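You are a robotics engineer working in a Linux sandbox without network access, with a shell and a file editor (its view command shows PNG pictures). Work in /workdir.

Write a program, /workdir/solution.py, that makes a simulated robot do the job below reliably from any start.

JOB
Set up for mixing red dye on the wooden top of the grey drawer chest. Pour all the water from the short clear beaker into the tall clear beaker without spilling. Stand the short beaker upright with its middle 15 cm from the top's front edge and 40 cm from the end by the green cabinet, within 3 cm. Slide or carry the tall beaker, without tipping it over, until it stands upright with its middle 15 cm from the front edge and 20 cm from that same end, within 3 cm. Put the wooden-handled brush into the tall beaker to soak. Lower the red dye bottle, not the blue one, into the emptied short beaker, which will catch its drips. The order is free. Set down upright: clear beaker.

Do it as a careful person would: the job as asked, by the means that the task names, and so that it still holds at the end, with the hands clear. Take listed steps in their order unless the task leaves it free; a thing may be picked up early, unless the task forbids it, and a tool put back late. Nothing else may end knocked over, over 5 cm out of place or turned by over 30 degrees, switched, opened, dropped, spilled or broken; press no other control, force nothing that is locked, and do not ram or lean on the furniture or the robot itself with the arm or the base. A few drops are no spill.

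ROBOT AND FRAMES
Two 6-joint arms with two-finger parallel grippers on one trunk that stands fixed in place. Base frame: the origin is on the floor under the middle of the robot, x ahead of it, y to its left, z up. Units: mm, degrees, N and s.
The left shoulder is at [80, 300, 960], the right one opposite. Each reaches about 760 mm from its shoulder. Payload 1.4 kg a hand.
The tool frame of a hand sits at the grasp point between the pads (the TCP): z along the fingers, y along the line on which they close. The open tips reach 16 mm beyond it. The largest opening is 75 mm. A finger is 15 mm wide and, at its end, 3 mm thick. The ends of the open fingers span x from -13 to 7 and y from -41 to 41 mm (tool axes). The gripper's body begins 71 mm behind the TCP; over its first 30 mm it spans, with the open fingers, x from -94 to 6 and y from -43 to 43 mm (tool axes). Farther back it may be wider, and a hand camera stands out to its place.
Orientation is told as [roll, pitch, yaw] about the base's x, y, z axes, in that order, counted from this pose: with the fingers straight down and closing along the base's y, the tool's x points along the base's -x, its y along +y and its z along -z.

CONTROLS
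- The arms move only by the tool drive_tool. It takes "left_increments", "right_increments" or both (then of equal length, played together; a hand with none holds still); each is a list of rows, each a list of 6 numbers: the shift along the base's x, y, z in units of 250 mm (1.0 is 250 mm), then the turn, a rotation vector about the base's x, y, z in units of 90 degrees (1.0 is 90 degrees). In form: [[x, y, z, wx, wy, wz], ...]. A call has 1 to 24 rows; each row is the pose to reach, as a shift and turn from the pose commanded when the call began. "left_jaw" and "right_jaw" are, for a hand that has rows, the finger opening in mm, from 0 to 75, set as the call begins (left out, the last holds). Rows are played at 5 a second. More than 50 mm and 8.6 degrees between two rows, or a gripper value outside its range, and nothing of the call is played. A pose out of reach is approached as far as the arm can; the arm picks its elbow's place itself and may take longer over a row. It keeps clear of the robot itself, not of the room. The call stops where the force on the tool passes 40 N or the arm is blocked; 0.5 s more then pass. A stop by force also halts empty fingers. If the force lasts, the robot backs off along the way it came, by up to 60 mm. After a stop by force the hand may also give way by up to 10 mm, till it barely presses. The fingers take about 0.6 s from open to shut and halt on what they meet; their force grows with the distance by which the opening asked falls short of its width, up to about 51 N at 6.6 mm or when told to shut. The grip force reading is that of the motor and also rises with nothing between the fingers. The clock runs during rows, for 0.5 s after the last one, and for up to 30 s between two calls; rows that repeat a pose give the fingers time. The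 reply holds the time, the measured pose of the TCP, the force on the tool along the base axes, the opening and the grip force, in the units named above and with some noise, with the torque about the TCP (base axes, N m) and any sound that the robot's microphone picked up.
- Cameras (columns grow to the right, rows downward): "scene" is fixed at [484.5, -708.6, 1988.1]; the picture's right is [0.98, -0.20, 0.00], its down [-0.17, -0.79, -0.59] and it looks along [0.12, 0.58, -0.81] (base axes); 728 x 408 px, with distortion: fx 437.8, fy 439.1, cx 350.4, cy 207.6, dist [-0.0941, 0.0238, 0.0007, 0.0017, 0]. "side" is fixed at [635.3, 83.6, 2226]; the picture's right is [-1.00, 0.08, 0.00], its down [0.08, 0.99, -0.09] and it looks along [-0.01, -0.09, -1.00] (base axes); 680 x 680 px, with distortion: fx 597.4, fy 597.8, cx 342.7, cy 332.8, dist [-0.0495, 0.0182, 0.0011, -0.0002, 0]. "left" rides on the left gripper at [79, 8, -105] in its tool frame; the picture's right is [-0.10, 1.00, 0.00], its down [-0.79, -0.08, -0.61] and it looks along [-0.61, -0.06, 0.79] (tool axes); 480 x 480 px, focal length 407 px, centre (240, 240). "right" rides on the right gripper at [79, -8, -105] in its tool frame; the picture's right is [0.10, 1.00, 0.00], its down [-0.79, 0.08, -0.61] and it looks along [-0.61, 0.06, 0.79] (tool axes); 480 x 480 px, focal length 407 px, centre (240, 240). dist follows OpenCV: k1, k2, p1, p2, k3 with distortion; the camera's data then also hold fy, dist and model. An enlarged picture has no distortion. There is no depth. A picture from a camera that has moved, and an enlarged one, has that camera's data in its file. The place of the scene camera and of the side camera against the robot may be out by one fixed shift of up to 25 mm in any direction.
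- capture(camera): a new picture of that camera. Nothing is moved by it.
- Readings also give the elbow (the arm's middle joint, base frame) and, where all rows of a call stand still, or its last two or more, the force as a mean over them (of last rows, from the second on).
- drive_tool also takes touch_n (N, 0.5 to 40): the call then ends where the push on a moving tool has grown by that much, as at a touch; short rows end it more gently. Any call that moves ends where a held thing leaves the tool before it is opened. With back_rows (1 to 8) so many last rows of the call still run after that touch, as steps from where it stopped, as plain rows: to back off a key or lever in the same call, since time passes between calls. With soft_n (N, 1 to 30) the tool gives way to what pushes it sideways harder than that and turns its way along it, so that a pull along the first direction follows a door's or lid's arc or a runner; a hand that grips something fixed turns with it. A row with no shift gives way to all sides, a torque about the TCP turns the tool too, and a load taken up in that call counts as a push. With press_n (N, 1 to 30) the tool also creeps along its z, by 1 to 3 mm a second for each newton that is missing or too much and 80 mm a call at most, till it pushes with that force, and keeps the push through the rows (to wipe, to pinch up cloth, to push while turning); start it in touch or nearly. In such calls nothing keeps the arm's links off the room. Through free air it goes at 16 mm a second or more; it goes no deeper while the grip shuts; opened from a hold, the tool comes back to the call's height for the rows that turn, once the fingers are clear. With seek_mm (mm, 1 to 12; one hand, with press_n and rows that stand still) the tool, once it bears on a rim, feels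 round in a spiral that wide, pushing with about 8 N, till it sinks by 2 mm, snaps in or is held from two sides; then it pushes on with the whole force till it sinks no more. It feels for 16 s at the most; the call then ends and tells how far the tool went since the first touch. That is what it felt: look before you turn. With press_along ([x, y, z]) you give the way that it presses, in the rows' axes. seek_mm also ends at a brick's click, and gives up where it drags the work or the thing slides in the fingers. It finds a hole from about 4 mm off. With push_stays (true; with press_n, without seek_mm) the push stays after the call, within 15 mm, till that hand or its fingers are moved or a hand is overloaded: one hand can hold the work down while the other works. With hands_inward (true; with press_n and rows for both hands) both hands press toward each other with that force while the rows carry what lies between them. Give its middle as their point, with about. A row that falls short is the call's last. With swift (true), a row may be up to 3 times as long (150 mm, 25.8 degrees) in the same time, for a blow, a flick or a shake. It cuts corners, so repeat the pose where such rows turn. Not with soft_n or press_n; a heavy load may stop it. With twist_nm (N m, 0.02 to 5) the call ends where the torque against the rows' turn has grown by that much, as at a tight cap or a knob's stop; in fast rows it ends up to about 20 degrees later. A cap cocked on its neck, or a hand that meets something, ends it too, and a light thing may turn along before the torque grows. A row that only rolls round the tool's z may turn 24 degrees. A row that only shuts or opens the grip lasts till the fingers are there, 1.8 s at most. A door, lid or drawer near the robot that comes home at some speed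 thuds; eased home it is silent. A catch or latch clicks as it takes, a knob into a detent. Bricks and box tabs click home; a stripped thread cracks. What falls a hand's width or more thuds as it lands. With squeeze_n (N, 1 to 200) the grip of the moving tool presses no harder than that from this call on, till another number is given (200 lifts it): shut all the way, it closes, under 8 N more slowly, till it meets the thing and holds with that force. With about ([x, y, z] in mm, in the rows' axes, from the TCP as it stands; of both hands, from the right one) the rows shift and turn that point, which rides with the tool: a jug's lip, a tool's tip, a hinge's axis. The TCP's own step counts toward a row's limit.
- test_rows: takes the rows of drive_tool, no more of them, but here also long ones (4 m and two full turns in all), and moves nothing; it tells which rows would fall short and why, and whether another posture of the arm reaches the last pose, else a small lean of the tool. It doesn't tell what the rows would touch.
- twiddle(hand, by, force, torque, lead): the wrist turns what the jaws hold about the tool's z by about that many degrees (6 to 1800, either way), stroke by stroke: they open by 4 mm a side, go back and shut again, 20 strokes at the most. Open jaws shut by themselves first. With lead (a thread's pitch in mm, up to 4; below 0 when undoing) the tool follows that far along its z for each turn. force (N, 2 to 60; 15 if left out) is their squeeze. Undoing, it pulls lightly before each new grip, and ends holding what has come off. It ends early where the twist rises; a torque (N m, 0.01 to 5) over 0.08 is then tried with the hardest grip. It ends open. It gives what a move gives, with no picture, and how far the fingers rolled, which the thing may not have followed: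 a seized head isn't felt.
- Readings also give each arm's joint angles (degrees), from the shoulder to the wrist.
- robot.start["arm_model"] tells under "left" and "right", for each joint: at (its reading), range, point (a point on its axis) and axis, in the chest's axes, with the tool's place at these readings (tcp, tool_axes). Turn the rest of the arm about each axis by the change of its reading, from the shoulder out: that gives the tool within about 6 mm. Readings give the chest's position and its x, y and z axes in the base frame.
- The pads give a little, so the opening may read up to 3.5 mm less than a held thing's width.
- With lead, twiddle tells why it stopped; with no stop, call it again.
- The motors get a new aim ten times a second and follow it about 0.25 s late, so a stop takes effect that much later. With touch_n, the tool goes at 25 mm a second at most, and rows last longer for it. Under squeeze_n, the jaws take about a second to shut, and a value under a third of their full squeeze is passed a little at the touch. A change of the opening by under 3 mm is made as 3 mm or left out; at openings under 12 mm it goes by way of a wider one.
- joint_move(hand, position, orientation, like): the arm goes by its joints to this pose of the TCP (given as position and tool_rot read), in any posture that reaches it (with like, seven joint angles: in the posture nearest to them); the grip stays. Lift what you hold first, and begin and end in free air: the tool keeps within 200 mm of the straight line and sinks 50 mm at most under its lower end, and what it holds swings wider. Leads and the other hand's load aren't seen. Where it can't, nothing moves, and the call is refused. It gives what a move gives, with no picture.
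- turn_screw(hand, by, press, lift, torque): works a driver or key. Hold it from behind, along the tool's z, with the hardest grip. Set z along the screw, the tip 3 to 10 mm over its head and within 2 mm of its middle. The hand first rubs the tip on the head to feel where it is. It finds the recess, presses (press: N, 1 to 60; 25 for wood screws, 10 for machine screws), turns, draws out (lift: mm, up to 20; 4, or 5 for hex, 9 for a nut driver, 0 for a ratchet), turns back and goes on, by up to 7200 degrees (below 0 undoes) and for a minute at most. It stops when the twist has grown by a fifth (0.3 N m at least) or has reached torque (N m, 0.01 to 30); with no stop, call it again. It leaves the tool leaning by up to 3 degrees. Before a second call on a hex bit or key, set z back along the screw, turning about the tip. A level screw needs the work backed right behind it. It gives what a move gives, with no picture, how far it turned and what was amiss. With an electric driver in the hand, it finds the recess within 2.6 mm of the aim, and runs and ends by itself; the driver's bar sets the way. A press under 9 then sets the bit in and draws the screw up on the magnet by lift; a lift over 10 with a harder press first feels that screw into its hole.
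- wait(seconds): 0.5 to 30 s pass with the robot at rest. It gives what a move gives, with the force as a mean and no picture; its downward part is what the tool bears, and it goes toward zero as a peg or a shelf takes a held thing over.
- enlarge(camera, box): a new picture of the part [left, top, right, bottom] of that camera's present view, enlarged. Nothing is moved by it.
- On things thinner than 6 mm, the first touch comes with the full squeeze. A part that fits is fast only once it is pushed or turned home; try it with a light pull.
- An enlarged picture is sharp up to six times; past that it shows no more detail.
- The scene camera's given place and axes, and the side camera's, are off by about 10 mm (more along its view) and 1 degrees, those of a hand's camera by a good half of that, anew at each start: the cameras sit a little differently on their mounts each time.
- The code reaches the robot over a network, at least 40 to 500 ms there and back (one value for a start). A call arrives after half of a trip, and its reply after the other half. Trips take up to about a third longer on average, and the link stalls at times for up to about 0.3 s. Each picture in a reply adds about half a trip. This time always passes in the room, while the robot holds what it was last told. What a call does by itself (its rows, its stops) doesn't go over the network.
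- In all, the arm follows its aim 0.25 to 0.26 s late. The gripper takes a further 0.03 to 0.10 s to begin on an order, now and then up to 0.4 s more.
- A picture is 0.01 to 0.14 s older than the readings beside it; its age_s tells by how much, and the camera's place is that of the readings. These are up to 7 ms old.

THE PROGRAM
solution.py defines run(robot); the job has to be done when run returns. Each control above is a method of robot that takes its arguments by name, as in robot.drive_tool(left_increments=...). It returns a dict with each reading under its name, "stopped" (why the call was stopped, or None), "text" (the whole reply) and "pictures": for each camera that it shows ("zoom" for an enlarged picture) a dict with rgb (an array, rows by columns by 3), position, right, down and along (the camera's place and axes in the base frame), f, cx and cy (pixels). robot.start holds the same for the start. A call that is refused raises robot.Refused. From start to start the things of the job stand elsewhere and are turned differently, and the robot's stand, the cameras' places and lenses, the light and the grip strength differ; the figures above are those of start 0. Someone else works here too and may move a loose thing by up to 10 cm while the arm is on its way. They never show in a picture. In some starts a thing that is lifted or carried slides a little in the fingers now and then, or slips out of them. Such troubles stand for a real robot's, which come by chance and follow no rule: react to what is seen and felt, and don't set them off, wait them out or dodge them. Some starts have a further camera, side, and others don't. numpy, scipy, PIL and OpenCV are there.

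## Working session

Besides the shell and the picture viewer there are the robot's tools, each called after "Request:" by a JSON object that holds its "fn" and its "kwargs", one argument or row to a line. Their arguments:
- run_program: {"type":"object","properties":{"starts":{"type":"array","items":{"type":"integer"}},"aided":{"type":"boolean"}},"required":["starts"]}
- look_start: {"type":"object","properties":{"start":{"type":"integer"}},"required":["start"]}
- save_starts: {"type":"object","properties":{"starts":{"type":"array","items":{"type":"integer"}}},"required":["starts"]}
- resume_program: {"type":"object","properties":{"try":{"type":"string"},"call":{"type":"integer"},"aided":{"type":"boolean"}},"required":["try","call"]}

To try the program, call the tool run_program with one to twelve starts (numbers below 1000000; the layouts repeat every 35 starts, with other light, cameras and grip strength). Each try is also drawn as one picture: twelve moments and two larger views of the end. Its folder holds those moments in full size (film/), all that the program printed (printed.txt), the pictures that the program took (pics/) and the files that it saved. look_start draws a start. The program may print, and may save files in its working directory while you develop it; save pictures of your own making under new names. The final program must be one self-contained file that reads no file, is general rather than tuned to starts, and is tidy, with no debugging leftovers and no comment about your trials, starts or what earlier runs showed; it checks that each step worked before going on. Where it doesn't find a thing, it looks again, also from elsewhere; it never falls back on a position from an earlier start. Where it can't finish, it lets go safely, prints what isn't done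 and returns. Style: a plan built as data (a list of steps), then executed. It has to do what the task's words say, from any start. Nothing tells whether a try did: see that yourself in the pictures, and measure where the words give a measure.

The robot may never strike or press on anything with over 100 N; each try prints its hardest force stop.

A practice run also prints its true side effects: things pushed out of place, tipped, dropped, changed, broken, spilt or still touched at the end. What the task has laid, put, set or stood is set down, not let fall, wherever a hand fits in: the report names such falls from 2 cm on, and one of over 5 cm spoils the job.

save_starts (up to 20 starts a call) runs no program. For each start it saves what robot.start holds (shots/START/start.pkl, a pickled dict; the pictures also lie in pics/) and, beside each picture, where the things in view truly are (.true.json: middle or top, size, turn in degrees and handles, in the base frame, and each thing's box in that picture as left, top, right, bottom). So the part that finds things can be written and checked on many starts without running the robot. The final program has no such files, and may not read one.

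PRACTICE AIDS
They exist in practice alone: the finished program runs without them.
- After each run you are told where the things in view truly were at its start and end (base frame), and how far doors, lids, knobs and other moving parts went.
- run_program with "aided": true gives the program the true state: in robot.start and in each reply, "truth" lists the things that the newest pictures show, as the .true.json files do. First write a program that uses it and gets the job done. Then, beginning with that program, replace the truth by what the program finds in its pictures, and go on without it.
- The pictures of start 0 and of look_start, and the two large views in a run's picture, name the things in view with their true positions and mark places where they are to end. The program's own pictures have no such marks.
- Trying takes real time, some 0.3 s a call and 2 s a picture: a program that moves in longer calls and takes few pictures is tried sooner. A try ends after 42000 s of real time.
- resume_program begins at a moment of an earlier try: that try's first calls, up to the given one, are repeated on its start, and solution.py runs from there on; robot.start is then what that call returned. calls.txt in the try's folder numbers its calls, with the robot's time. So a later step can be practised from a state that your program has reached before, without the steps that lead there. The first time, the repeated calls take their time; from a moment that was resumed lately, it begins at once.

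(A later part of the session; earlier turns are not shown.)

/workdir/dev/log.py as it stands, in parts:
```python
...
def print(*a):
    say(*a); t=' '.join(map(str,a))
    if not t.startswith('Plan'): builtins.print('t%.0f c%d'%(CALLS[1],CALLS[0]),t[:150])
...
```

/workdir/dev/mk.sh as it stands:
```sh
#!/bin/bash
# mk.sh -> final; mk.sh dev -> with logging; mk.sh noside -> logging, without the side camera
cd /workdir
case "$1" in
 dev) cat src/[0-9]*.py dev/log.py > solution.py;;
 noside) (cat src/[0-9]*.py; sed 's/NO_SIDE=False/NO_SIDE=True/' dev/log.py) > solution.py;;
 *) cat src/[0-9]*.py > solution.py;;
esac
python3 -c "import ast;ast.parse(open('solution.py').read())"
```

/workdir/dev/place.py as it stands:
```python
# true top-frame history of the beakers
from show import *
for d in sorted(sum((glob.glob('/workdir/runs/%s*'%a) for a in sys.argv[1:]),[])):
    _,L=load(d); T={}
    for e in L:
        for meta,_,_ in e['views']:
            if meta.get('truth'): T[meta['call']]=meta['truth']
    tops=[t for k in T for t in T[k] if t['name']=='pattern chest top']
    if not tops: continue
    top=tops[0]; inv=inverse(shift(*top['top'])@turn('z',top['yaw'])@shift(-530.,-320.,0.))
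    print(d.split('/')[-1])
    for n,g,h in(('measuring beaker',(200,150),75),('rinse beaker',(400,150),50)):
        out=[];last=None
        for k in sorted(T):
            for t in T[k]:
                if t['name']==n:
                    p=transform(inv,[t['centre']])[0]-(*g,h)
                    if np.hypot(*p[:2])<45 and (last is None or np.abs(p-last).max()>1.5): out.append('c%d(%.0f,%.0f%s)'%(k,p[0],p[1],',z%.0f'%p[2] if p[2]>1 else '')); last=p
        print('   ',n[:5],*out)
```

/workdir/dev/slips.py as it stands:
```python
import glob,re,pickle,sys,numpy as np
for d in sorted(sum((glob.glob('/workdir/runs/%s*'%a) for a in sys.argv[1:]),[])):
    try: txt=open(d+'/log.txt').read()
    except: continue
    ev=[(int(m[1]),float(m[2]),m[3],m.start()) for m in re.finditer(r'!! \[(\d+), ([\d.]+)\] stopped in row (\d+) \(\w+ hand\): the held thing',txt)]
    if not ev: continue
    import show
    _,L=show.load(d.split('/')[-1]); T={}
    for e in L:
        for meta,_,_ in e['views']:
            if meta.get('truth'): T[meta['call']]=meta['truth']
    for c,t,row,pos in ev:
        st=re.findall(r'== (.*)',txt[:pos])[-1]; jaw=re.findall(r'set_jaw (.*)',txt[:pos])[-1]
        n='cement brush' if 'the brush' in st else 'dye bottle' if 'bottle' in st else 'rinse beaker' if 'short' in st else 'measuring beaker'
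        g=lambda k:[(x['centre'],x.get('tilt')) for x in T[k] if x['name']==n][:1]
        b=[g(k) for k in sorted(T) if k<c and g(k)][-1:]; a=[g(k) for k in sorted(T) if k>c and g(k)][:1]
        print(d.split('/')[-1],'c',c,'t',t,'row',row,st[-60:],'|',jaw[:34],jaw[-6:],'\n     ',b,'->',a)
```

```bash
sed 's/([0-9:/]*) //g' /tmp/simall.txt | cut -c1-200; cd /workdir; dev/mk.sh dev
```

```text
 0/0  37s t244 T~r58 Tl37 Sl46 Rl60 Bl85 [All is done.]
 1/0  30s t262 T~r72 [moved] Tl55 Sl58 Rl70 Bl85 [All is done.]
 2/0  36s t251 T~r46 [moved] Tl40 Sl49 Rl55 Bl80 [All is done.]
 3/0  53s t274 B~r90 Tr64 Sr58 Rr85 [moved] Br95 [All is done.]
 4/0  21s t228 Tl58 Sl49 Rl65 [moved] Bl80 [All is done.]
 5/0  47s t285 B~r120 T~r49 Tl40 Sl52 Rl75 Br95 [All is done.]
 6/0  16s t228 Tl55 Sl46 Rl65 Bl90 [All is done.]
 7/0  50s t304 T~r64 Tl46 Sl58 Rl70 [moved] B~r90 Br110 [All is done.]
 8/0  53s t296 T~r55 R~l55 Tl52 Sl52 Rl65 [moved] Bl80 [All is done.]
 9/0  39s t263 B~l105 Tl61 Sl40 [moved] Rl70 Bl100 [All is done.]
10/0  72s t263 T~r46 [moved] Sl49 Rl80 Tl37 Bl80 [All is done.]
11/0  51s t259 T~r40 Tl49 [moved] Sl52 Rl80 Bl85 [All is done.]
12/0  40s t254 [moved] T~r58 Tl49 Sl58 Rl70 Bl85 [All is done.]
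13/0  33s t243 R~l55 Tl58 Sl52 Rl65 Bl95 [All is done.]
14/0  29s t261 Tl52 Sl49 Rl60 [moved] B~l75 Bl100 [All is done.]
15/0  16s t219 Tl43 Sl49 Bl80 Rl80 [All is done.]
16/0  53s t276 R~l50 T~r46 Tl37 Sl46 Rl60 Bl85 [All is done.]
17/0  28s t219 Tl72 Sl55 Rl60 Bl80 [All is done.]
18/0  36s t259 T~r55 [moved] Tl40 Sl52 Rl65 Br105 [All is done.]
19/0  31s t257 B~r90 Tr52 Sr55 Rr70 Br90 [All is done.]
20/0  28s t237 [no way to stand the tall beaker at its place] [moved] Tl74 Sl52 Rl75 Bl80 [All is done.]
21/0  16s t217 Tr61 Sr46 Rr75 Br85 [All is done.]
22/0  66s t253 T~r40 [moved] Sr46 Tl40 Rl75 Br85 [All is done.]
23/0  47s t277 T~r43 R~l50 Tl55 Sl49 Rl60 Bl90 [All is done.]
24/0  40s t257 T~r46 Tl40 Sl49 Rl65 [moved] Bl95 [All is done.]
25/0  33s t217 Tr55 Sr61 Rl75 Bl70 [All is done.]
26/0  68s t333 T~r61 Tl46 [moved] Sl46 Rl60 Bl110 [no way to put the brush into the tall beaker with this grip] B~r105 Bl80 [All is done.]
27/0  52s t271 T~r55 Sl64 [moved] Tl43 Rl80 Bl75 [All is done.]
28/0  36s t252 T~r46 Tl40 Sl49 Rl60 Br110 [All is done.]
29/0  70s t308 S~r46 B~r90 Tr58 Sl49 Rl70 [moved] Br100 [All is done.]
30/0  55s t260 T~r49 Sl55 Rl65 Tl46 [moved] Bl105 [All is done.]
31/0  45s t224 [moved] Tl61 Sl49 Rl60 Bl85 [All is done.]
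32/0  38s t286 Tl64 Sl49 [moved] T~l40 Rl60 Tl43 Bl95 [All is done.]
33/0  32s t256 T~r46 Sl52 Rl65 Tl49 Bl85 [All is done.]
34/0  32s t247 T~r58 Tl40 Sl46 Rl60 Bl85 [All is done.]
```

Request:
{"fn": "run_program", "kwargs": {
  "starts": [517,518,519,520,521,522,523,524,525,526,527,528],
  "aided": true
}}

```text
start 517: the program ran to its end; ended at 519 s after 269 calls; force stops 0; side effects: none; picture: runs/025_start517/film.png
truly, at the start (base frame, mm): rinse beaker middle [574.0, -128.0, 970.0], turned 13.0 degrees; measuring beaker middle [576.0, -306.0, 995.0], turned 91.0 degrees; pattern chest top top [681.0, -155.0, 920.0], turned -91.0 degrees; cement brush middle [388.0, -75.0, 928.0], turned -102.0 degrees; dye bottle middle [665.0, 121.0, 985.0], turned -112.0 degrees; pattern chest size thirty-five drawer middle [573.0, -154.0, 799.0], slid to 0.0 (shut 0.0, open 437.0); pattern chest size thirty-six drawer middle [573.0, -154.0, 692.0], slid to 0.0 (shut 0.0, open 437.0); counter pattern middle [529.0, -529.0, 921.0], turned -91.0 degrees; vamp pattern middle [622.0, 32.0, 780.0], turned -98.0 degrees; pattern chest size thirty-seven drawer middle [573.0, -154.0, 585.0], slid to 0.0 (shut 0.0, open 437.0)
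truly, at the end (base frame, mm): rinse beaker middle [513.0, -22.0, 970.0], turned 22.0 degrees; measuring beaker middle [517.0, 172.0, 995.0], turned 144.0 degrees; pattern chest top top [681.0, -155.0, 920.0], turned -91.0 degrees; cement brush middle [524.0, 175.0, 1018.0], turned -24.0 degrees; dye bottle middle [517.0, -21.0, 989.0], turned -82.0 degrees; counter pattern middle [529.0, -529.0, 921.0], turned -91.0 degrees; pattern chest size thirty-five drawer middle [573.0, -154.0, 799.0], slid to 0.0 (shut 0.0, open 437.0)
truly, parts that move: pattern chest size thirty-five drawer slides from 0 (shut) to 437 (open) mm: 0 at the start, 0 to 0 on the way, 0 at the end; pattern chest size thirty-six drawer slides from 0 (shut) to 437 (open) mm: 0 at the start, 0 to 0 on the way, 0 at the end; pattern chest size thirty-seven drawer slides from 0 (shut) to 437 (open) mm: 0 at the start, 0 to 0 on the way, 0 at the end
t518 c269 All is done.
t518 c269 END {'tall ': [202.0, 152.0], 'short': [396.0, 150.0], 'blue ': [164.0, 430.0], 'red b': [396.0, 150.0], 'brush': [202.0, 152.0]} [269, 517.8]

start 518: the program ran to its end; ended at 525 s after 273 calls; force stops 0; side effects: none; picture: runs/025_start518/film.png
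truly, at the start (base frame, mm): rinse beaker middle [569.0, 23.0, 970.0], turned 123.0 degrees; measuring beaker middle [571.0, -157.0, 995.0], turned -126.0 degrees; pattern chest top top [645.0, -43.0, 920.0], turned -86.0 degrees; cement brush middle [409.0, -37.0, 928.0], turned 167.0 degrees; dye bottle middle [642.0, 166.0, 985.0], turned 168.0 degrees; counter pattern middle [522.0, -445.0, 921.0], turned -86.0 degrees; dye bottle middle [733.0, 310.0, 985.0], turned 94.0 degrees
truly, at the end (base frame, mm): rinse beaker middle [472.0, 75.0, 970.0], turned 128.0 degrees; measuring beaker middle [453.0, 275.0, 995.0], turned -67.0 degrees; pattern chest top top [645.0, -43.0, 920.0], turned -86.0 degrees; cement brush middle [439.0, 266.0, 1015.0], turned 57.0 degrees; dye bottle middle [476.0, 74.0, 989.0], turned 139.0 degrees; counter pattern middle [522.0, -445.0, 921.0], turned -86.0 degrees; pattern chest size thirty-five drawer middle [537.0, -50.0, 799.0], slid to 0.0 (shut 0.0, open 437.0)
truly, parts that move: pattern chest size thirty-five drawer slides from 0 (shut) to 437 (open) mm: 0 at the start, 0 to 0 on the way, 0 at the end; pattern chest size thirty-six drawer slides from 0 (shut) to 437 (open) mm: 0 at the start, 0 to 0 on the way, 0 at the end; pattern chest size thirty-seven drawer slides from 0 (shut) to 437 (open) mm: 0 at the start, 0 to 0 on the way, 0 at the end
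t524 c273 All is done.
t524 c273 END {'short': [399.0, 155.0], 'tall ': [200.0, 148.0], 'red b': [399.0, 155.0], 'blue ': [182.0, 429.0], 'brush': [200.0, 148.0]} [273, 523.5]

start 519: the program ran to its end; ended at 555 s after 288 calls; force stops 0; side effects: none; picture: runs/025_start519/film.png
truly, at the start (base frame, mm): rinse beaker middle [629.0, -130.0, 970.0], turned -91.0 degrees; measuring beaker middle [676.0, -282.0, 995.0], turned 93.0 degrees; pattern chest top top [692.0, -182.0, 920.0], turned -88.0 degrees; cement brush middle [426.0, -22.0, 928.0], turned -99.0 degrees; dye bottle middle [617.0, -16.0, 985.0], turned 86.0 degrees; pattern chest size thirty-five drawer middle [584.0, -186.0, 799.0], slid to 0.0 (shut 0.0, open 437.0); pattern chest size thirty-six drawer middle [584.0, -186.0, 692.0], slid to 0.0 (shut 0.0, open 437.0); counter pattern middle [556.0, -564.0, 921.0], turned -88.0 degrees; pattern chest size thirty-seven drawer middle [584.0, -186.0, 585.0], slid to 0.0 (shut 0.0, open 437.0)
truly, at the end (base frame, mm): rinse beaker middle [520.0, -59.0, 970.0], turned -83.0 degrees; measuring beaker middle [517.0, 138.0, 995.0], turned 150.0 degrees; pattern chest top top [692.0, -182.0, 920.0], turned -88.0 degrees; cement brush middle [516.0, 142.0, 1018.0], turned -82.0 degrees; dye bottle middle [526.0, -59.0, 989.0], turned 44.0 degrees; pattern chest size thirty-five drawer middle [584.0, -186.0, 799.0], slid to 0.0 (shut 0.0, open 437.0); counter pattern middle [556.0, -564.0, 921.0], turned -88.0 degrees
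truly, parts that move: pattern chest size thirty-five drawer slides from 0 (shut) to 437 (open) mm: 0 at the start, 0 to 0 on the way, 0 at the end; pattern chest size thirty-six drawer slides from 0 (shut) to 437 (open) mm: 0 at the start, 0 to 0 on the way, 0 at the end; pattern chest size thirty-seven drawer slides from 0 (shut) to 437 (open) mm: 0 at the start, 0 to 0 on the way, 0 at the end
t554 c288 All is done.
t554 c288 END {'tall ': [203.0, 155.0], 'short': [401.0, 152.0], 'red b': [401.0, 152.0], 'blue ': [166.0, 430.0], 'brush': [203.0, 155.0]} [288, 553.7]

start 520: the program ran to its end; ended at 517 s after 272 calls; force stops 0; side effects: none; picture: runs/025_start520/film.png
truly, at the start (base frame, mm): rinse beaker middle [572.0, 50.0, 970.0], turned 148.0 degrees; measuring beaker middle [578.0, -112.0, 995.0], turned 172.0 degrees; pattern chest top top [674.0, -50.0, 920.0], turned -87.0 degrees; cement brush middle [382.0, 82.0, 928.0], turned -104.0 degrees; dye bottle middle [605.0, 281.0, 985.0], turned 63.0 degrees; counter pattern middle [545.0, -392.0, 921.0], turned -87.0 degrees; pattern chest size thirty-five drawer middle [567.0, -56.0, 799.0], slid to 0.0 (shut 0.0, open 437.0); pattern chest size thirty-six drawer middle [567.0, -56.0, 692.0], slid to 0.0 (shut 0.0, open 437.0); pattern chest size thirty-seven drawer middle [567.0, -56.0, 585.0], slid to 0.0 (shut 0.0, open 437.0)
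truly, at the end (base frame, mm): rinse beaker middle [501.0, 66.0, 970.0], turned 154.0 degrees; measuring beaker middle [483.0, 271.0, 995.0], turned -154.0 degrees; pattern chest top top [674.0, -50.0, 920.0], turned -87.0 degrees; cement brush middle [492.0, 269.0, 1018.0], turned 17.0 degrees; dye bottle middle [502.0, 61.0, 989.0], turned 33.0 degrees; counter pattern middle [545.0, -392.0, 921.0], turned -87.0 degrees; pattern chest size thirty-five drawer middle [567.0, -56.0, 799.0], slid to 0.0 (shut 0.0, open 437.0)
truly, parts that move: pattern chest size thirty-five drawer slides from 0 (shut) to 437 (open) mm: 0 at the start, 0 to 0 on the way, 0 at the end; pattern chest size thirty-six drawer slides from 0 (shut) to 437 (open) mm: 0 at the start, 0 to 0 on the way, 0 at the end; pattern chest size thirty-seven drawer slides from 0 (shut) to 437 (open) mm: 0 at the start, 0 to 0 on the way, 0 at the end
t516 c272 All is done.
t516 c272 END {'tall ': [197.0, 147.0], 'short': [404.0, 154.0], 'red b': [404.0, 154.0], 'blue ': [123.0, 431.0], 'brush': [197.0, 147.0]} [272, 515.9]

start 521: the program ran to its end; ended at 397 s after 218 calls; force stops 0; side effects: none; picture: runs/025_start521/film.png
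truly, at the start (base frame, mm): rinse beaker middle [610.0, 267.0, 970.0], turned -164.0 degrees; measuring beaker middle [672.0, 49.0, 995.0], turned -10.0 degrees; pattern chest top top [672.0, -20.0, 920.0], turned -84.0 degrees; cement brush middle [366.0, 144.0, 928.0], turned 79.0 degrees; dye bottle middle [586.0, 431.0, 985.0], turned -66.0 degrees; counter pattern middle [548.0, -275.0, 921.0], turned -84.0 degrees; pattern chest size thirty-five drawer middle [565.0, -30.0, 799.0], slid to 0.0 (shut 0.0, open 437.0); pattern chest size thirty-six drawer middle [565.0, -30.0, 692.0], slid to 0.0 (shut 0.0, open 437.0)
truly, at the end (base frame, mm): rinse beaker middle [495.0, 89.0, 970.0], turned 148.0 degrees; measuring beaker middle [476.0, 291.0, 995.0], turned 22.0 degrees; pattern chest top top [672.0, -20.0, 920.0], turned -84.0 degrees; cement brush middle [504.0, 296.0, 1018.0], turned -175.0 degrees; dye bottle middle [498.0, 91.0, 989.0], turned -96.0 degrees; counter pattern middle [548.0, -275.0, 921.0], turned -84.0 degrees
truly, parts that move: pattern chest size thirty-five drawer slides from 0 (shut) to 437 (open) mm: 0 at the start, 0 to 0 on the way, 0 at the end; pattern chest size thirty-six drawer slides from 0 (shut) to 437 (open) mm: 0 at the start, 0 to 0 on the way, 0 at the end
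t396 c218 All is done.
t396 c218 END {'tall ': [200.0, 154.0], 'short': [404.0, 154.0], 'blue ': [29.0, 431.0], 'red b': [404.0, 154.0], 'brush': [200.0, 154.0]} [218, 396.1]

start 522: the program ran to its end; ended at 546 s after 282 calls; force stops 0; side effects: none; picture: runs/025_start522/film.png
truly, at the start (base frame, mm): rinse beaker middle [637.0, 229.0, 970.0], turned 165.0 degrees; measuring beaker middle [624.0, 23.0, 995.0], turned -58.0 degrees; pattern chest top top [716.0, 69.0, 920.0], turned -89.0 degrees; cement brush middle [457.0, 88.0, 928.0], turned 87.0 degrees; dye bottle middle [728.0, 418.0, 985.0], turned -28.0 degrees; counter pattern middle [576.0, -274.0, 921.0], turned -89.0 degrees; vamp pattern middle [651.0, 255.0, 780.0], turned -96.0 degrees; pattern chest size thirty-five drawer middle [608.0, 67.0, 799.0], slid to 0.0 (shut 0.0, open 437.0); pattern chest size thirty-six drawer middle [608.0, 67.0, 692.0], slid to 0.0 (shut 0.0, open 437.0)
truly, at the end (base frame, mm): rinse beaker middle [544.0, 192.0, 970.0], turned 171.0 degrees; measuring beaker middle [544.0, 398.0, 995.0], turned -24.0 degrees; pattern chest top top [716.0, 69.0, 920.0], turned -89.0 degrees; cement brush middle [556.0, 394.0, 1018.0], turned 11.0 degrees; dye bottle middle [548.0, 189.0, 989.0], turned -77.0 degrees; counter pattern middle [576.0, -274.0, 921.0], turned -89.0 degrees
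truly, parts that move: pattern chest size thirty-five drawer slides from 0 (shut) to 437 (open) mm: 0 at the start, 0 to 0 on the way, 0 at the end; pattern chest size thirty-six drawer slides from 0 (shut) to 437 (open) mm: 0 at the start, 0 to 0 on the way, 0 at the end; pattern chest size thirty-seven drawer slides from 0 (shut) to 437 (open) mm: 0 at the start, 0 to 0 on the way, 0 at the end
t283 c145 Setback: no way to put the red bottle into the short beaker with this grip
t298 c152 Setback: no way to set the red bottle down
t544 c282 All is done.
t544 c282 END {'tall ': [195.0, 158.0], 'short': [402.0, 152.0], 'red b': [402.0, 152.0], 'blue ': [129.0, 432.0], 'brush': [195.0, 158.0]} [282, 544.3]

start 523: the program ran to its end; ended at 581 s after 328 calls; force stops 0; side effects: none; picture: runs/025_start523/film.png
truly, at the start (base frame, mm): rinse beaker middle [603.0, 127.0, 970.0], turned 72.0 degrees; measuring beaker middle [554.0, -159.0, 995.0], turned -93.0 degrees; pattern chest top top [682.0, -45.0, 920.0], turned -93.0 degrees; cement brush middle [417.0, 201.0, 928.0], turned 66.0 degrees; dye bottle middle [671.0, 274.0, 985.0], turned 155.0 degrees; counter pattern middle [513.0, -392.0, 921.0], turned -93.0 degrees
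truly, at the end (base frame, mm): rinse beaker middle [518.0, 100.0, 970.0], turned 79.0 degrees; measuring beaker middle [530.0, 297.0, 995.0], turned -28.0 degrees; pattern chest top top [682.0, -45.0, 920.0], turned -93.0 degrees; cement brush middle [520.0, 304.0, 1018.0], turned -11.0 degrees; dye bottle middle [518.0, 95.0, 989.0], turned 158.0 degrees; counter pattern middle [513.0, -392.0, 921.0], turned -93.0 degrees
truly, parts that move: pattern chest size thirty-five drawer slides from 0 (shut) to 437 (open) mm: 0 at the start, 0 to 0 on the way, 0 at the end; pattern chest size thirty-six drawer slides from 0 (shut) to 437 (open) mm: 0 at the start, 0 to 0 on the way, 0 at the end; pattern chest size thirty-seven drawer slides from 0 (shut) to 437 (open) mm: 0 at the start, 0 to 0 on the way, 0 at the end
t257 c140 Setback: stopped in row 7 (left hand): the held thing left the tool; the commanded pose is now the measured one
t463 c261 Setback: the hand's camera does not see the brush where it stood
t581 c328 All is done.
t581 c328 END {'tall ': [197.0, 148.0], 'short': [395.0, 149.0], 'red b': [395.0, 149.0], 'blue ': [146.0, 431.0], 'brush': [197.0, 148.0]} [328, 580.6]

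start 524: the program ran to its end; ended at 490 s after 284 calls; force stops 0; side effects: none; picture: runs/025_start524/film.png
truly, at the start (base frame, mm): rinse beaker middle [610.0, 150.0, 970.0], turned 52.0 degrees; measuring beaker middle [622.0, -50.0, 995.0], turned 169.0 degrees; pattern chest top top [697.0, -25.0, 920.0], turned -83.0 degrees; cement brush middle [411.0, 172.0, 928.0], turned 97.0 degrees; dye bottle middle [643.0, 398.0, 985.0], turned -38.0 degrees; counter pattern middle [580.0, -291.0, 921.0], turned -83.0 degrees; pattern chest size thirty-five drawer middle [590.0, -37.0, 799.0], slid to 0.0 (shut 0.0, open 437.0); pattern chest size thirty-six drawer middle [590.0, -37.0, 692.0], slid to 0.0 (shut 0.0, open 437.0)
truly, at the end (base frame, mm): rinse beaker middle [511.0, 79.0, 970.0], turned 37.0 degrees; measuring beaker middle [488.0, 281.0, 995.0], turned -163.0 degrees; pattern chest top top [697.0, -25.0, 920.0], turned -83.0 degrees; cement brush middle [475.0, 275.0, 1014.0], turned -1.0 degrees; dye bottle middle [517.0, 79.0, 989.0], turned -68.0 degrees; counter pattern middle [580.0, -291.0, 921.0], turned -83.0 degrees
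truly, parts that move: pattern chest size thirty-five drawer slides from 0 (shut) to 437 (open) mm: 0 at the start, 0 to 0 on the way, 0 at the end; pattern chest size thirty-six drawer slides from 0 (shut) to 437 (open) mm: 0 at the start, 0 to 0 on the way, 0 at the end; pattern chest size thirty-seven drawer slides from 0 (shut) to 437 (open) mm: 0 at the start, 0 to 0 on the way, 0 at the end
t110 c56 Setback: the tall beaker is no longer where it stood
t489 c284 All is done.
t489 c284 END {'tall ': [200.0, 151.0], 'short': [405.0, 149.0], 'red b': [405.0, 149.0], 'blue ': [39.0, 431.0], 'brush': [200.0, 151.0]} [284, 489.3]

start 525: the program ran to its end; ended at 438 s after 251 calls; force stops 0; side effects: none; picture: runs/025_start525/film.png
truly, at the start (base frame, mm): rinse beaker middle [573.0, 219.0, 970.0], turned -4.0 degrees; measuring beaker middle [621.0, -32.0, 995.0], turned -148.0 degrees; pattern chest top top [639.0, -23.0, 920.0], turned -85.0 degrees; cement brush middle [325.0, 149.0, 928.0], turned 98.0 degrees; dye bottle middle [637.0, 420.0, 985.0], turned 20.0 degrees; counter pattern middle [513.0, -289.0, 921.0], turned -85.0 degrees; dye bottle middle [706.0, 471.0, 985.0], turned 95.0 degrees
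truly, at the end (base frame, mm): rinse beaker middle [457.0, 90.0, 970.0], turned -27.0 degrees; measuring beaker middle [439.0, 294.0, 995.0], turned -122.0 degrees; pattern chest top top [639.0, -23.0, 920.0], turned -85.0 degrees; cement brush middle [421.0, 295.0, 1015.0], turned -3.0 degrees; dye bottle middle [458.0, 88.0, 989.0], turned -20.0 degrees; counter pattern middle [513.0, -289.0, 921.0], turned -85.0 degrees; pattern chest size thirty-five drawer middle [531.0, -32.0, 799.0], slid to 0.0 (shut 0.0, open 437.0)
truly, parts that move: pattern chest size thirty-five drawer slides from 0 (shut) to 437 (open) mm: 0 at the start, 0 to 0 on the way, 0 at the end; pattern chest size thirty-six drawer slides from 0 (shut) to 437 (open) mm: 0 at the start, 0 to 0 on the way, 0 at the end; pattern chest size thirty-seven drawer slides from 0 (shut) to 437 (open) mm: 0 at the start, 0 to 0 on the way, 0 at the end
t437 c251 All is done.
t437 c251 END {'short': [402.0, 148.0], 'tall ': [197.0, 149.0], 'red b': [402.0, 148.0], 'blue ': [43.0, 431.0], 'brush': [197.0, 149.0]} [251, 437.3]

start 526: the program ran to its end; ended at 499 s after 291 calls; force stops 0; side effects: none; picture: runs/025_start526/film.png
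truly, at the start (base frame, mm): rinse beaker middle [667.0, 166.0, 970.0], turned -85.0 degrees; measuring beaker middle [695.0, -76.0, 995.0], turned 89.0 degrees; pattern chest top top [726.0, -6.0, 920.0], turned -86.0 degrees; cement brush middle [450.0, 185.0, 928.0], turned 85.0 degrees; dye bottle middle [657.0, 470.0, 985.0], turned -13.0 degrees; counter pattern middle [595.0, -267.0, 921.0], turned -86.0 degrees; vamp pattern middle [654.0, 177.0, 780.0], turned -94.0 degrees; quarter pattern middle [691.0, -304.0, 780.0], turned -89.0 degrees; pattern chest size thirty-five drawer middle [619.0, -13.0, 799.0], slid to 0.0 (shut 0.0, open 437.0)
truly, at the end (base frame, mm): rinse beaker middle [549.0, 111.0, 970.0], turned -86.0 degrees; measuring beaker middle [534.0, 312.0, 995.0], turned 141.0 degrees; pattern chest top top [726.0, -6.0, 920.0], turned -86.0 degrees; cement brush middle [542.0, 302.0, 1018.0], turned 8.0 degrees; dye bottle middle [551.0, 106.0, 989.0], turned -60.0 degrees; counter pattern middle [595.0, -267.0, 921.0], turned -86.0 degrees
truly, parts that move: pattern chest size thirty-five drawer slides from 0 (shut) to 437 (open) mm: 0 at the start, 0 to 0 on the way, 0 at the end; pattern chest size thirty-six drawer slides from 0 (shut) to 437 (open) mm: 0 at the start, 0 to 0 on the way, 0 at the end; pattern chest size thirty-seven drawer slides from 0 (shut) to 437 (open) mm: 0 at the start, 0 to 0 on the way, 0 at the end; findings cabinet laces drawer slides from 0 (shut) to 250 (open) mm: 0 at the start, 0 to 0 on the way, 0 at the end
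t160 c89 Setback: the tall beaker did not end at its place
t499 c291 All is done.
t499 c291 END {'short': [402.0, 152.0], 'tall ': [199.0, 149.0], 'blue ': [40.0, 432.0], 'red b': [402.0, 152.0], 'brush': [199.0, 149.0]} [291, 498.9]

start 527: the program ran to its end; ended at 603 s after 288 calls; force stops 0; side effects: none; picture: runs/025_start527/film.png
truly, at the start (base frame, mm): rinse beaker middle [563.0, 11.0, 970.0], turned 158.0 degrees; measuring beaker middle [612.0, -177.0, 995.0], turned 2.0 degrees; pattern chest top top [641.0, -49.0, 920.0], turned -88.0 degrees; cement brush middle [369.0, 194.0, 928.0], turned 89.0 degrees; dye bottle middle [585.0, 182.0, 985.0], turned 149.0 degrees; counter pattern middle [507.0, -405.0, 921.0], turned -88.0 degrees; dye bottle middle [736.0, 345.0, 985.0], turned 92.0 degrees
truly, at the end (base frame, mm): rinse beaker middle [469.0, 71.0, 970.0], turned 169.0 degrees; measuring beaker middle [456.0, 276.0, 995.0], turned 66.0 degrees; pattern chest top top [641.0, -49.0, 920.0], turned -88.0 degrees; cement brush middle [455.0, 279.0, 1018.0], turned -18.0 degrees; dye bottle middle [470.0, 71.0, 989.0], turned 108.0 degrees; counter pattern middle [507.0, -405.0, 921.0], turned -88.0 degrees; pattern chest size thirty-five drawer middle [533.0, -53.0, 799.0], slid to 0.0 (shut 0.0, open 437.0)
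truly, parts that move: pattern chest size thirty-five drawer slides from 0 (shut) to 437 (open) mm: 0 at the start, 0 to 0 on the way, 0 at the end; pattern chest size thirty-six drawer slides from 0 (shut) to 437 (open) mm: 0 at the start, 0 to 0 on the way, 0 at the end; pattern chest size thirty-seven drawer slides from 0 (shut) to 437 (open) mm: 0 at the start, 0 to 0 on the way, 0 at the end
t184 c82 Setback: the tall beaker did not end at its place
t601 c288 All is done.
t601 c288 END {'short': [404.0, 155.0], 'tall ': [198.0, 148.0], 'red b': [404.0, 155.0], 'blue ': [139.0, 432.0], 'brush': [198.0, 148.0]} [288, 601.4]

start 528: the program ran to its end; ended at 573 s after 307 calls; force stops 0; side effects: none; picture: runs/025_start528/film.png
truly, at the start (base frame, mm): rinse beaker middle [625.0, -251.0, 970.0], turned 170.0 degrees; measuring beaker middle [647.0, -465.0, 995.0], turned 174.0 degrees; pattern chest top top [647.0, -222.0, 920.0], turned -85.0 degrees; cement brush middle [389.0, -278.0, 928.0], turned -119.0 degrees; dye bottle middle [660.0, 67.0, 985.0], turned 37.0 degrees; counter pattern middle [533.0, -643.0, 921.0], turned -85.0 degrees; pattern chest size thirty-five drawer middle [539.0, -231.0, 799.0], slid to 0.0 (shut 0.0, open 437.0)
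truly, at the end (base frame, mm): rinse beaker middle [473.0, -107.0, 970.0], turned -162.0 degrees; measuring beaker middle [446.0, 96.0, 995.0], turned -102.0 degrees; pattern chest top top [647.0, -222.0, 920.0], turned -85.0 degrees; cement brush middle [452.0, 95.0, 1018.0], turned 145.0 degrees; dye bottle middle [475.0, -110.0, 989.0], turned 36.0 degrees; pattern chest size thirty-five drawer middle [539.0, -231.0, 799.0], slid to 0.0 (shut 0.0, open 437.0); pattern chest size thirty-six drawer middle [539.0, -231.0, 692.0], slid to 0.0 (shut 0.0, open 437.0); counter pattern middle [533.0, -643.0, 921.0], turned -85.0 degrees
truly, parts that move: pattern chest size thirty-five drawer slides from 0 (shut) to 437 (open) mm: 0 at the start, 0 to 0 on the way, 0 at the end; pattern chest size thirty-six drawer slides from 0 (shut) to 437 (open) mm: 0 at the start, 0 to 0 on the way, 0 at the end; pattern chest size thirty-seven drawer slides from 0 (shut) to 437 (open) mm: 0 at the start, 0 to 0 on the way, 0 at the end
t572 c307 All is done.
t572 c307 END {'short': [400.0, 158.0], 'red b': [400.0, 158.0], 'tall ': [195.0, 149.0], 'blue ': [201.0, 433.0], 'brush': [195.0, 149.0]} [307, 572.4]
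```

```bash
cd /workdir; grep -v "^      \|inside" runs/025_start522/log.txt | awk '/== put the red/{f=1} f' | head -70 | cut -c1-210; cd dev; python3 slips.py 025; python3 place.py 025
```

```text
== put the red bottle into the short beaker: left pitch 85 cost 23
    137 sight red bottle m 0.78/0.59 [-7.0, -0.7, -10.5, 1.2, 1.9, -0.0]
  realign [ -5.1  -1.9 -10.6]
== put the red bottle into the short beaker: left pitch 85 cost 19
  settle left t268 c133 [712, 390, 1035] err [1, 0, -1, 0, 0, 0] lead [2, 0, -20, -1, 1, 0] w 56.2
    138 sight red bottle m 0.60/0.52 [0.9, 3.1, -0.7, -0.8, 2.0, -0.0]
    139 sight red bottle m 0.60/0.53 [1.6, 3.6, 0.3, -1.5, 3.1, 0.0]
  settle left t276 c138 [734, 417, 1029] err [1, 0, -1, 0, 0, 0] lead [-1, 2, -8, -1, 1, 0] w 56.2
  set_jaw left t278 c139 [734, 418, 1029] err [1, 1, 0, 0, -1, 0] lead [0, 0, 0, 0, 0, 0] w 24.8
    140 check_hold red bottle m 0.56/0.49 [-2.3, -1.9, 2.4, -1.5, 1.7, 0.2]
    141 check_hold red bottle m 0.58/0.49 [-0.4, -0.6, 5.0, -0.6, 1.2, -0.4]
    142 check_hold red bottle m 0.72/1.00 [-36.7, -44.2, 26.6, -43.3, 36.3, 2.3]
  hold: lean 58.2 w 24.8 tcp in thing [  4.   -0.8 127.2] err [1, 1, 0, 0, -1, 0]
  realign [-0.  -0.  -7.4]
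  settle left t283 c142 [734, 418, 1048] err [0, 0, 1, 0, 1, 0] lead [3, 0, 16, 0, -2, 0] w 24.8
    143 check_hold red bottle m 0.70/1.00 [-0.1, 0.1, 0.0, 0.1, 0.0, 0.0]
    144 check_hold red bottle m 0.70/1.00 [0.3, 0.2, 0.5, -0.1, -0.3, -0.1]
    145 check_hold red bottle m 0.70/1.00 [0.2, 0.6, 0.1, -0.0, 0.1, -0.2]
  hold: lean 58.5 w 24.8 tcp in thing [  4.1  -1.  127.2] err [0, 0, 1, 0, 1, 0]
  realign [0. 0. 0.]
  load: lean 58.5 level -18.0
Setback: no way to put the red bottle into the short beaker with this grip
  sink 62->42 left t298 c152 [736, 422, 1028] err [2, 4, 37, 1, -4, 1] lead [3, 0, 16, 0, -2, 0] w 24.8
Setback: no way to set the red bottle down
  sink 36->35 left t307 c157 [736, 424, 1028] err [2, 6, 63, 1, -7, 1] lead [3, 0, 16, 0, -2, 0] w 24.8
  set_jaw left t309 c158 [738, 422, 1011] err [4, 4, 46, 0, -6, 1] lead [3, 0, 16, 0, -2, 0] w 55.8
  settle left t314 c160 [720, 404, 1045] err [0, 0, -3, 0, 0, 0] lead [-1, -5, 10, 0, -1, 0] w 55.8
  settle left t316 c161 [706, 385, 1069] err [1, 0, 0, 0, 0, 0] lead [-1, -5, 10, 0, -1, 0] w 55.8
  realign [ 0.  0. 18.]
    174 tie_together tall beaker m 0.54/1.00 [0.9, 0.8, 0.0, 0.0, 0.0, 0.0]
    175 tie_together tall beaker m 0.66/1.00 [-0.5, -0.1, 0.0, 0.0, 0.0, 0.0]
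    176 tie_together short beaker m 0.69/1.00 [-0.2, -0.9, 0.0, 0.0, 0.0, 0.0]
    177 tie_together short beaker m 0.72/1.00 [0.1, 0.0, 0.0, 0.0, 0.0, 0.0]
    178 tie_together red bottle m 0.56/1.00 [0.9, -1.2, 0.0, 0.0, 0.0, 0.0]
    179 tie_together red bottle m 0.48/1.00 [-0.0, -0.0, 0.0, 0.0, 0.0, 0.0]
    180 tie_together blue bottle m 0.55/1.00 [0.4, -3.0, 0.0, 0.0, 0.0, 0.0]
    181 tie_together blue bottle m 0.37/1.00 [5.8, 0.3, 0.0, 0.0, 0.0, 0.0]
    182 tie_together brush m 0.59/1.00 [-11.2, 0.5, 0.0, 0.0, 0.0, -8.1]
    183 tie_together brush m 0.74/1.00 [-4.8, -0.3, 0.0, -0.0, 0.0, -4.2]
Plan: put the red bottle into the short beaker; put the brush into the tall beaker
== put the red bottle into the short beaker: left pitch 80 cost 25
    189 sight red bottle m 0.89/0.43 [1.1, 10.7, -11.5, 0.1, 4.2, -0.0]
  realign [  5.3  10.6 -11.5]
== put the red bottle into the short beaker: left pitch 85 cost 26
  settle left t355 c175 [725, 408, 1033] err [1, 0, -4, 0, 0, 0] lead [0, -1, 1, 0, 0, 0] w 55.8
    190 sight red bottle m 0.60/0.56 [1.2, -2.7, 2.1, 1.3, 0.6, 0.0]
    191 sight red bottle m 0.61/0.56 [1.4, -2.9, 2.8, 0.6, 1.3, -0.0]
  settle left t360 c178 [749, 424, 1030] err [1, 0, -2, 0, 0, 0] lead [2, 1, -8, 0, 1, 0] w 55.8
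  set_jaw left t363 c179 [749, 424, 1029] err [1, 0, -2, 0, 0, 0] lead [0, 0, 0, 0, 0, 0] w 25.0
    192 check_hold red bottle m 0.65/0.50 [-1.7, -2.4, 3.5, -0.6, 0.2, -0.3]
    193 check_hold red bottle m 0.65/0.54 [1.5, 0.3, 6.4, 0.9, -0.3, -0.6]
    194 check_hold red bottle m 0.76/1.00 [-41.6, -37.0, 27.3, -36.2, 43.5, 3.7]
  hold: lean 5.5 w 25.0 tcp in thing [ -1.5   0.2 117.5] err [1, 0, -2, 0, 0, 0]
  realign [0.  0.  3.4]
  settle left t371 c185 [749, 424, 1037] err [0, 0, -11, 0, 1, 0] lead [-1, -3, 34, 0, -5, 0] w 25.0
    195 check_hold red bottle m 0.66/0.50 [-0.2, -0.4, 0.7, -0.4, 0.3, -0.3]
    196 check_hold red bottle m 0.65/0.52 [2.6, 2.4, 2.9, 0.8, -0.4, 0.9]
    197 check_hold red bottle m 0.64/0.55 [-1.2, -1.0, -1.4, 2.7, -4.8, -0.7]
  hold: lean 6.7 w 25.0 tcp in thing [ -1.4   0.3 116.8] err [0, 0, -11, 0, 1, 0]
    198 find_load red bottle m 0.52/0.47 [7.1, 6.0, 0.2, 1.5, -4.3, 0.4]
    199 find_load red bottle m 0.49/0.49 [7.0, 5.1, -0.1, 2.3, -4.4, 0.1]
    200 find_load red bottle m 0.58/0.66 [3.8, 10.0, 7.4, -0.3, -5.7, -0.3]
    201 find_load red bottle m 0.55/0.64 [3.3, 10.2, 8.5, -0.5, -6.2, 1.3]
  realign [-0.3 -8.  -0. ]
  load: lean 1.8 level -8.1
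  settle left t381 c190 [710, 350, 1048] err [-1, 0, 0, 0, 0, 0] lead [-1, -8, 45, -1, -7, -1] w 25.0
  settle left t386 c193 [706, 348, 1106] err [-1, 1, 2, 0, 0, 0] lead [2, -6, 25, -1, -5, 0] w 25.0
  settle left t390 c195 [643, 269, 1148] err [1, 1, -1, 0, 0, 0] lead [0, -2, 39, -1, -5, 0] w 25.0
  settle left t394 c197 [618, 229, 1171] err [-1, 0, 0, 0, 0, 0] lead [-2, -5, 38, -1, -6, 0] w 25.0
  settle left t396 c198 [550, 194, 1147] err [-1, 0, 0, 1, 0, 0] lead [-2, -5, 38, -1, -6, 0] w 25.0
025_start523 c 140 t 256.9 row 7  the red bottle into the short beaker: left pitch 65 cost 13 | left t243 c130 [671, 272, 1044] er w 25.2 
      [[([673.0, 274.0, 1004.0], 1)]] -> [[([639.0, 244.0, 985.0], 0)]]
025_start517
    measu c200(6,-5,z14) c212(6,0)
    rinse c110(3,-2,z15) c124(1,-0)
025_start518
    measu c69(3,-5,z15) c82(-2,-0)
    rinse c137(-7,4,z12) c150(0,5)
025_start519
    measu c87(12,-0,z13) c103(4,6)
    rinse c37(-39,-17,z14) c49(-43,-14) c159(-7,2,z11) c173(2,-1) c225(1,2)
025_start520
    measu c201(3,-5,z19) c215(0,-3)
    rinse c104(1,1,z15) c119(3,2) c170(5,3)
025_start521
    measu c37(5,-7,z21) c52(0,7)
    rinse c103(-14,-1,z12) c115(2,2) c166(3,5)
025_start522
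    measu c44(4,-13,z15) c57(-2,4)
    rinse c109(1,-6,z9) c125(4,0)
025_start523
    measu c235(-9,-1,z15) c249(-4,0)
    rinse c104(-3,-2,z13) c116(-6,1) c202(-6,-1)
025_start524
    measu c85(4,-2,z18) c100(-0,-0)
    rinse c155(-3,-2,z12) c168(4,-2)
025_start525
    measu c72(2,-9,z19) c85(-3,-2)
    rinse c136(-9,-3,z12) c150(2,-0)
025_start526
    measu c75(7,-9,z16) c112(-4,-2,z16) c124(-1,1)
    rinse c176(-10,3,z12) c188(-1,-0) c242(1,2)
025_start527
    measu c67(10,-4,z18) c103(-2,-6,z10) c116(-1,-4)
    rinse c170(-7,-8,z14) c183(4,3)
025_start528
    measu c182(-1,-4,z12) c195(-4,-3)
    rinse c146(3,-4,z13) c162(-2,5) c250(0,7)
```

```bash
cd /workdir/dev; cat > t_big.py <<'EOF'
import re,glob,sys,numpy as np
for f in sorted(glob.glob('/workdir/runs/019*/log.txt')+glob.glob('/workdir/runs/0[2-9]*/log.txt')):
    grp=[]
    for l in list(open(f))+['']:
        m=re.match(r'    (\d+) (check_hold|find_load|sight) (.*?) m ([-\d.]+)/([\d.]+) (\[.*\])',l)
        if m and (not grp or m[2]==grp[0][1]): grp.append((int(m[1]),m[2],m[3],float(m[4]),float(m[5]),eval(m[6]))); continue
        if grp and grp[0][1]!='find_load':
            best=grp[0]
            for g in grp[1:]:
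                if g[3]>best[3]+.12: best=g
            if np.linalg.norm(best[5][3:])>11 and best[3]>.48: print(f.split('/')[3],best[:5],np.round(best[5]).tolist(),'first',grp[0][3:5])
        elif grp:
            for g in grp:
                if np.linalg.norm(g[5][3:])>(25 if g[2]=='brush' else 14) and g[3]>.36: print('     ',f.split('/')[3],g[:5],np.round(g[5]).tolist(),[x[3:5] for x in grp])
        grp=[]
EOF
python3 t_big.py; python3 show.py 025_start522 137 138 140 142
```

```text
      019_start77 (69, 'find_load', 'short beaker', 0.58, 0.47) [-0.0, 0.0, 9.0, -10.0, -13.0, 0.0] [(0.58, 0.47)]
      019_start77 (76, 'find_load', 'short beaker', 0.69, 1.45) [-2.0, -4.0, -6.0, -2.0, 17.0, -3.0] [(0.69, 1.45)]
      019_start77 (88, 'find_load', 'short beaker', 0.49, 0.54) [6.0, 10.0, 1.0, -2.0, -1.0, 16.0] [(0.49, 0.54)]
      019_start77 (91, 'find_load', 'short beaker', 0.6, 1.54) [-8.0, 11.0, -4.0, 9.0, 15.0, -0.0] [(0.6, 1.54)]
      019_start88 (21, 'find_load', 'tall beaker', 0.41, 1.76) [-24.0, 4.0, -7.0, -2.0, 14.0, -1.0] [(0.37, 1.7), (0.41, 1.76)]
      019_start97 (69, 'find_load', 'short beaker', 0.65, 0.53) [2.0, -3.0, 9.0, -13.0, -10.0, -0.0] [(0.65, 0.53)]
      020_start109 (147, 'find_load', 'brush', 0.37, 0.52) [12.0, -20.0, -77.0, -49.0, -12.0, -4.0] [(0.87, 0.09), (0.37, 0.52)]
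      020_start135 (147, 'find_load', 'short beaker', 0.63, 0.13) [4.0, 3.0, 5.0, 1.0, -17.0, 1.0] [(0.77, 0.09), (0.63, 0.13)]
      020_start88 (20, 'find_load', 'tall beaker', 0.73, 0.97) [-33.0, -1.0, -18.0, -7.0, 13.0, -0.0] [(0.73, 0.97)]
      020_start88 (93, 'find_load', 'short beaker', 0.62, 0.9) [-2.0, -8.0, -0.0, -3.0, 14.0, 0.0] [(0.62, 0.9)]
      020_start88 (98, 'find_load', 'short beaker', 0.56, 0.49) [8.0, 2.0, 0.0, 3.0, -13.0, 5.0] [(0.56, 0.49)]
      020_start88 (99, 'find_load', 'short beaker', 0.71, 0.78) [-12.0, -7.0, 3.0, -3.0, 14.0, -4.0] [(0.71, 0.78)]
021_start107 (19, 'check_hold', 'tall beaker', 0.75, 0.32) [32.0, 6.0, 8.0, 6.0, -15.0, -3.0] first (0.48, 0.26)
021_start137 (80, 'sight', 'short beaker', 0.71, 0.69) [1.0, 12.0, -7.0, -13.0, 2.0, -0.0] first (0.4, 0.69)
      023_start403 (82, 'find_load', 'short beaker', 0.66, 0.56) [12.0, -4.0, 12.0, -10.0, -13.0, 0.0] [(0.81, 0.64), (0.67, 0.45), (0.66, 0.56)]
025_start522 (30, 'check_hold', 'tall beaker', 0.82, 0.3) [32.0, -14.0, 8.0, -8.0, -9.0, -0.0] first (0.66, 0.25)
025_start522 (142, 'check_hold', 'red bottle', 0.72, 1.0) [-37.0, -44.0, 27.0, -43.0, 36.0, 2.0] first (0.56, 0.49)
      025_start525 (35, 'find_load', 'tall beaker', 0.37, 0.98) [45.0, 17.0, 9.0, 5.0, -15.0, -1.0] [(0.07, 0.77), (0.28, 0.81), (0.27, 0.71), (0.37, 0.98)]
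```

View /workdir/v/show.png

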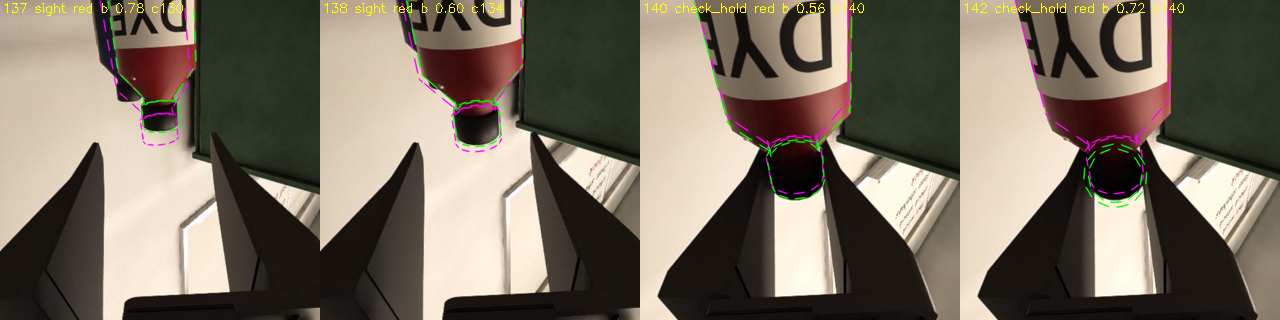

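```bash
cd /workdir; grep -v "^      \|inside\|tie_tog" runs/025_start525/log.txt | sed -n 7,50p | cut -c1-200; cd dev; python3 show.py 025_start525 32 33 34 35
```

```text
  realign [0. 0. 0.]
Plan: set the tall beaker aside; stand the tall beaker at its place; pour the water and stand the short beaker at its place; put the red bottle into the short beaker; put the brush into the tall beake
== set the tall beaker aside: right pitch 58 cost 27
    26 sight tall beaker m 0.42/0.59 [15.3, 31.5, 7.1, 2.5, 1.5, -0.0]
    27 sight tall beaker m 0.59/0.83 [59.9, 69.4, 17.3, 5.7, 0.2, -0.0]
  realign [60.3 59.2 12.7]
== set the tall beaker aside: right pitch 72 cost 95
  settle right t58 c21 [637, 34, 1114] err [0, 0, 2, 0, 0, 0] lead [-4, 0, 14, 1, -1, 0] w 40.0
    28 sight tall beaker m 0.62/0.21 [-5.0, 12.8, -4.0, 0.2, 1.3, 0.0]
    29 sight tall beaker m 0.62/0.21 [-8.8, 15.9, -3.9, -0.0, 1.0, -0.0]
  settle right t65 c26 [640, 55, 1084] err [0, 0, -1, 0, 1, 0] lead [-2, 1, 2, 0, 0, 0] w 40.0
  set_jaw right t66 c27 [641, 55, 1083] err [0, 0, -2, 0, 1, 0] lead [0, 0, 0, 0, 0, 0] w 5.6
    30 check_hold tall beaker m 0.73/0.21 [-2.8, -3.0, 3.6, -0.4, -0.3, -0.0]
  hold: lean 5.7 w 5.6 tcp in thing [ -7.5  46.1 144. ] err [0, 0, -2, 0, 1, 0]
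  realign [0.  0.  6.2]
  settle right t70 c30 [641, 56, 1099] err [0, 1, 1, 0, 0, 0] lead [3, 1, 2, 0, -1, 0] w 5.6
    31 check_hold tall beaker m 0.71/0.21 [-0.5, -0.2, -0.4, 0.2, -0.4, -0.0]
  hold: lean 5.9 w 5.6 tcp in thing [ -6.4  45.9 144.5] err [0, 1, 1, 0, 0, 0]
    32 find_load tall beaker m 0.07/0.77 [9.3, 3.5, 0.7, 1.4, 0.1, 1.5]
    33 find_load tall beaker m 0.28/0.81 [36.2, 20.0, 13.5, 12.3, -17.5, 0.9]
    34 find_load tall beaker m 0.27/0.71 [-28.9, 8.3, 0.3, -1.1, 3.1, -1.1]
    35 find_load tall beaker m 0.37/0.98 [45.3, 17.4, 8.6, 4.8, -14.6, -0.9]
  realign [ 0. -0.  0.]
  load: lean 5.9 level 18.9
  settle right t79 c35 [466, 117, 1097] err [-1, 0, -1, 0, 0, 0] lead [-1, 0, 13, 1, -2, 0] w 5.6
    40 check_hold tall beaker m 0.64/0.21 [0.1, 1.0, 0.3, 0.1, 0.0, 0.6]
    41 check_hold tall beaker m 0.69/0.20 [1.3, -3.1, -0.2, -1.3, -0.9, -0.3]
    42 check_hold tall beaker m 0.69/0.21 [3.9, 1.3, 2.3, -1.6, 0.2, -0.3]
  hold: lean 0.2 w 5.6 tcp in thing [ -7.1  45.4 144.1] err [-1, 0, -1, 0, 0, 0]
    43 find_load tall beaker m 0.14/0.73 [7.6, -0.9, 1.0, 1.1, -2.5, -0.6]
    44 find_load tall beaker m 0.36/0.85 [47.7, 15.0, 8.8, 9.6, -16.7, -0.3]
    45 find_load tall beaker m 0.04/0.87 [-9.2, 2.3, -2.5, -1.0, 2.8, -0.6]
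    46 find_load tall beaker m 0.21/0.94 [29.7, 44.8, 2.6, 8.9, -11.7, 0.2]
  realign [0. 0. 0.]
  load: lean 0.2 level 18.9
  settle right t84 c39 [466, 117, 1097] err [-1, 1, -1, 0, 0, 0] lead [-1, 0, 13, 1, -2, 0] w 5.6
  sink 15->-2 right t92 c45 [466, 118, 1081] err [-1, 3, 13, 1, -1, 0] lead [-1, 0, 13, 1, -2, 0] w 5.6
  set_jaw right t94 c46 [467, 117, 1080] err [0, 2, 12, 1, -2, 0] lead [-1, 0, 13, 1, -2, 0] w 39.6
  settle right t97 c48 [459, 112, 1108] err [0, 0, 2, 0, 0, 0] lead [-2, -1, 9, 1, -1, 0] w 39.6
  realign [ -0.   -0.  -18.9]
== stand the tall beaker at its place: left pitch 46 cost 13
    71 sight tall beaker m 0.06/0.55 [-9.4, -5.0, 1.0, -0.6, -0.2, 0.0]
    72 sight tall beaker m 0.73/0.38 [-43.1, -56.4, 2.2, -3.0, -1.3, 0.0]
  realign [-45.8 -50.2   2.7]
```

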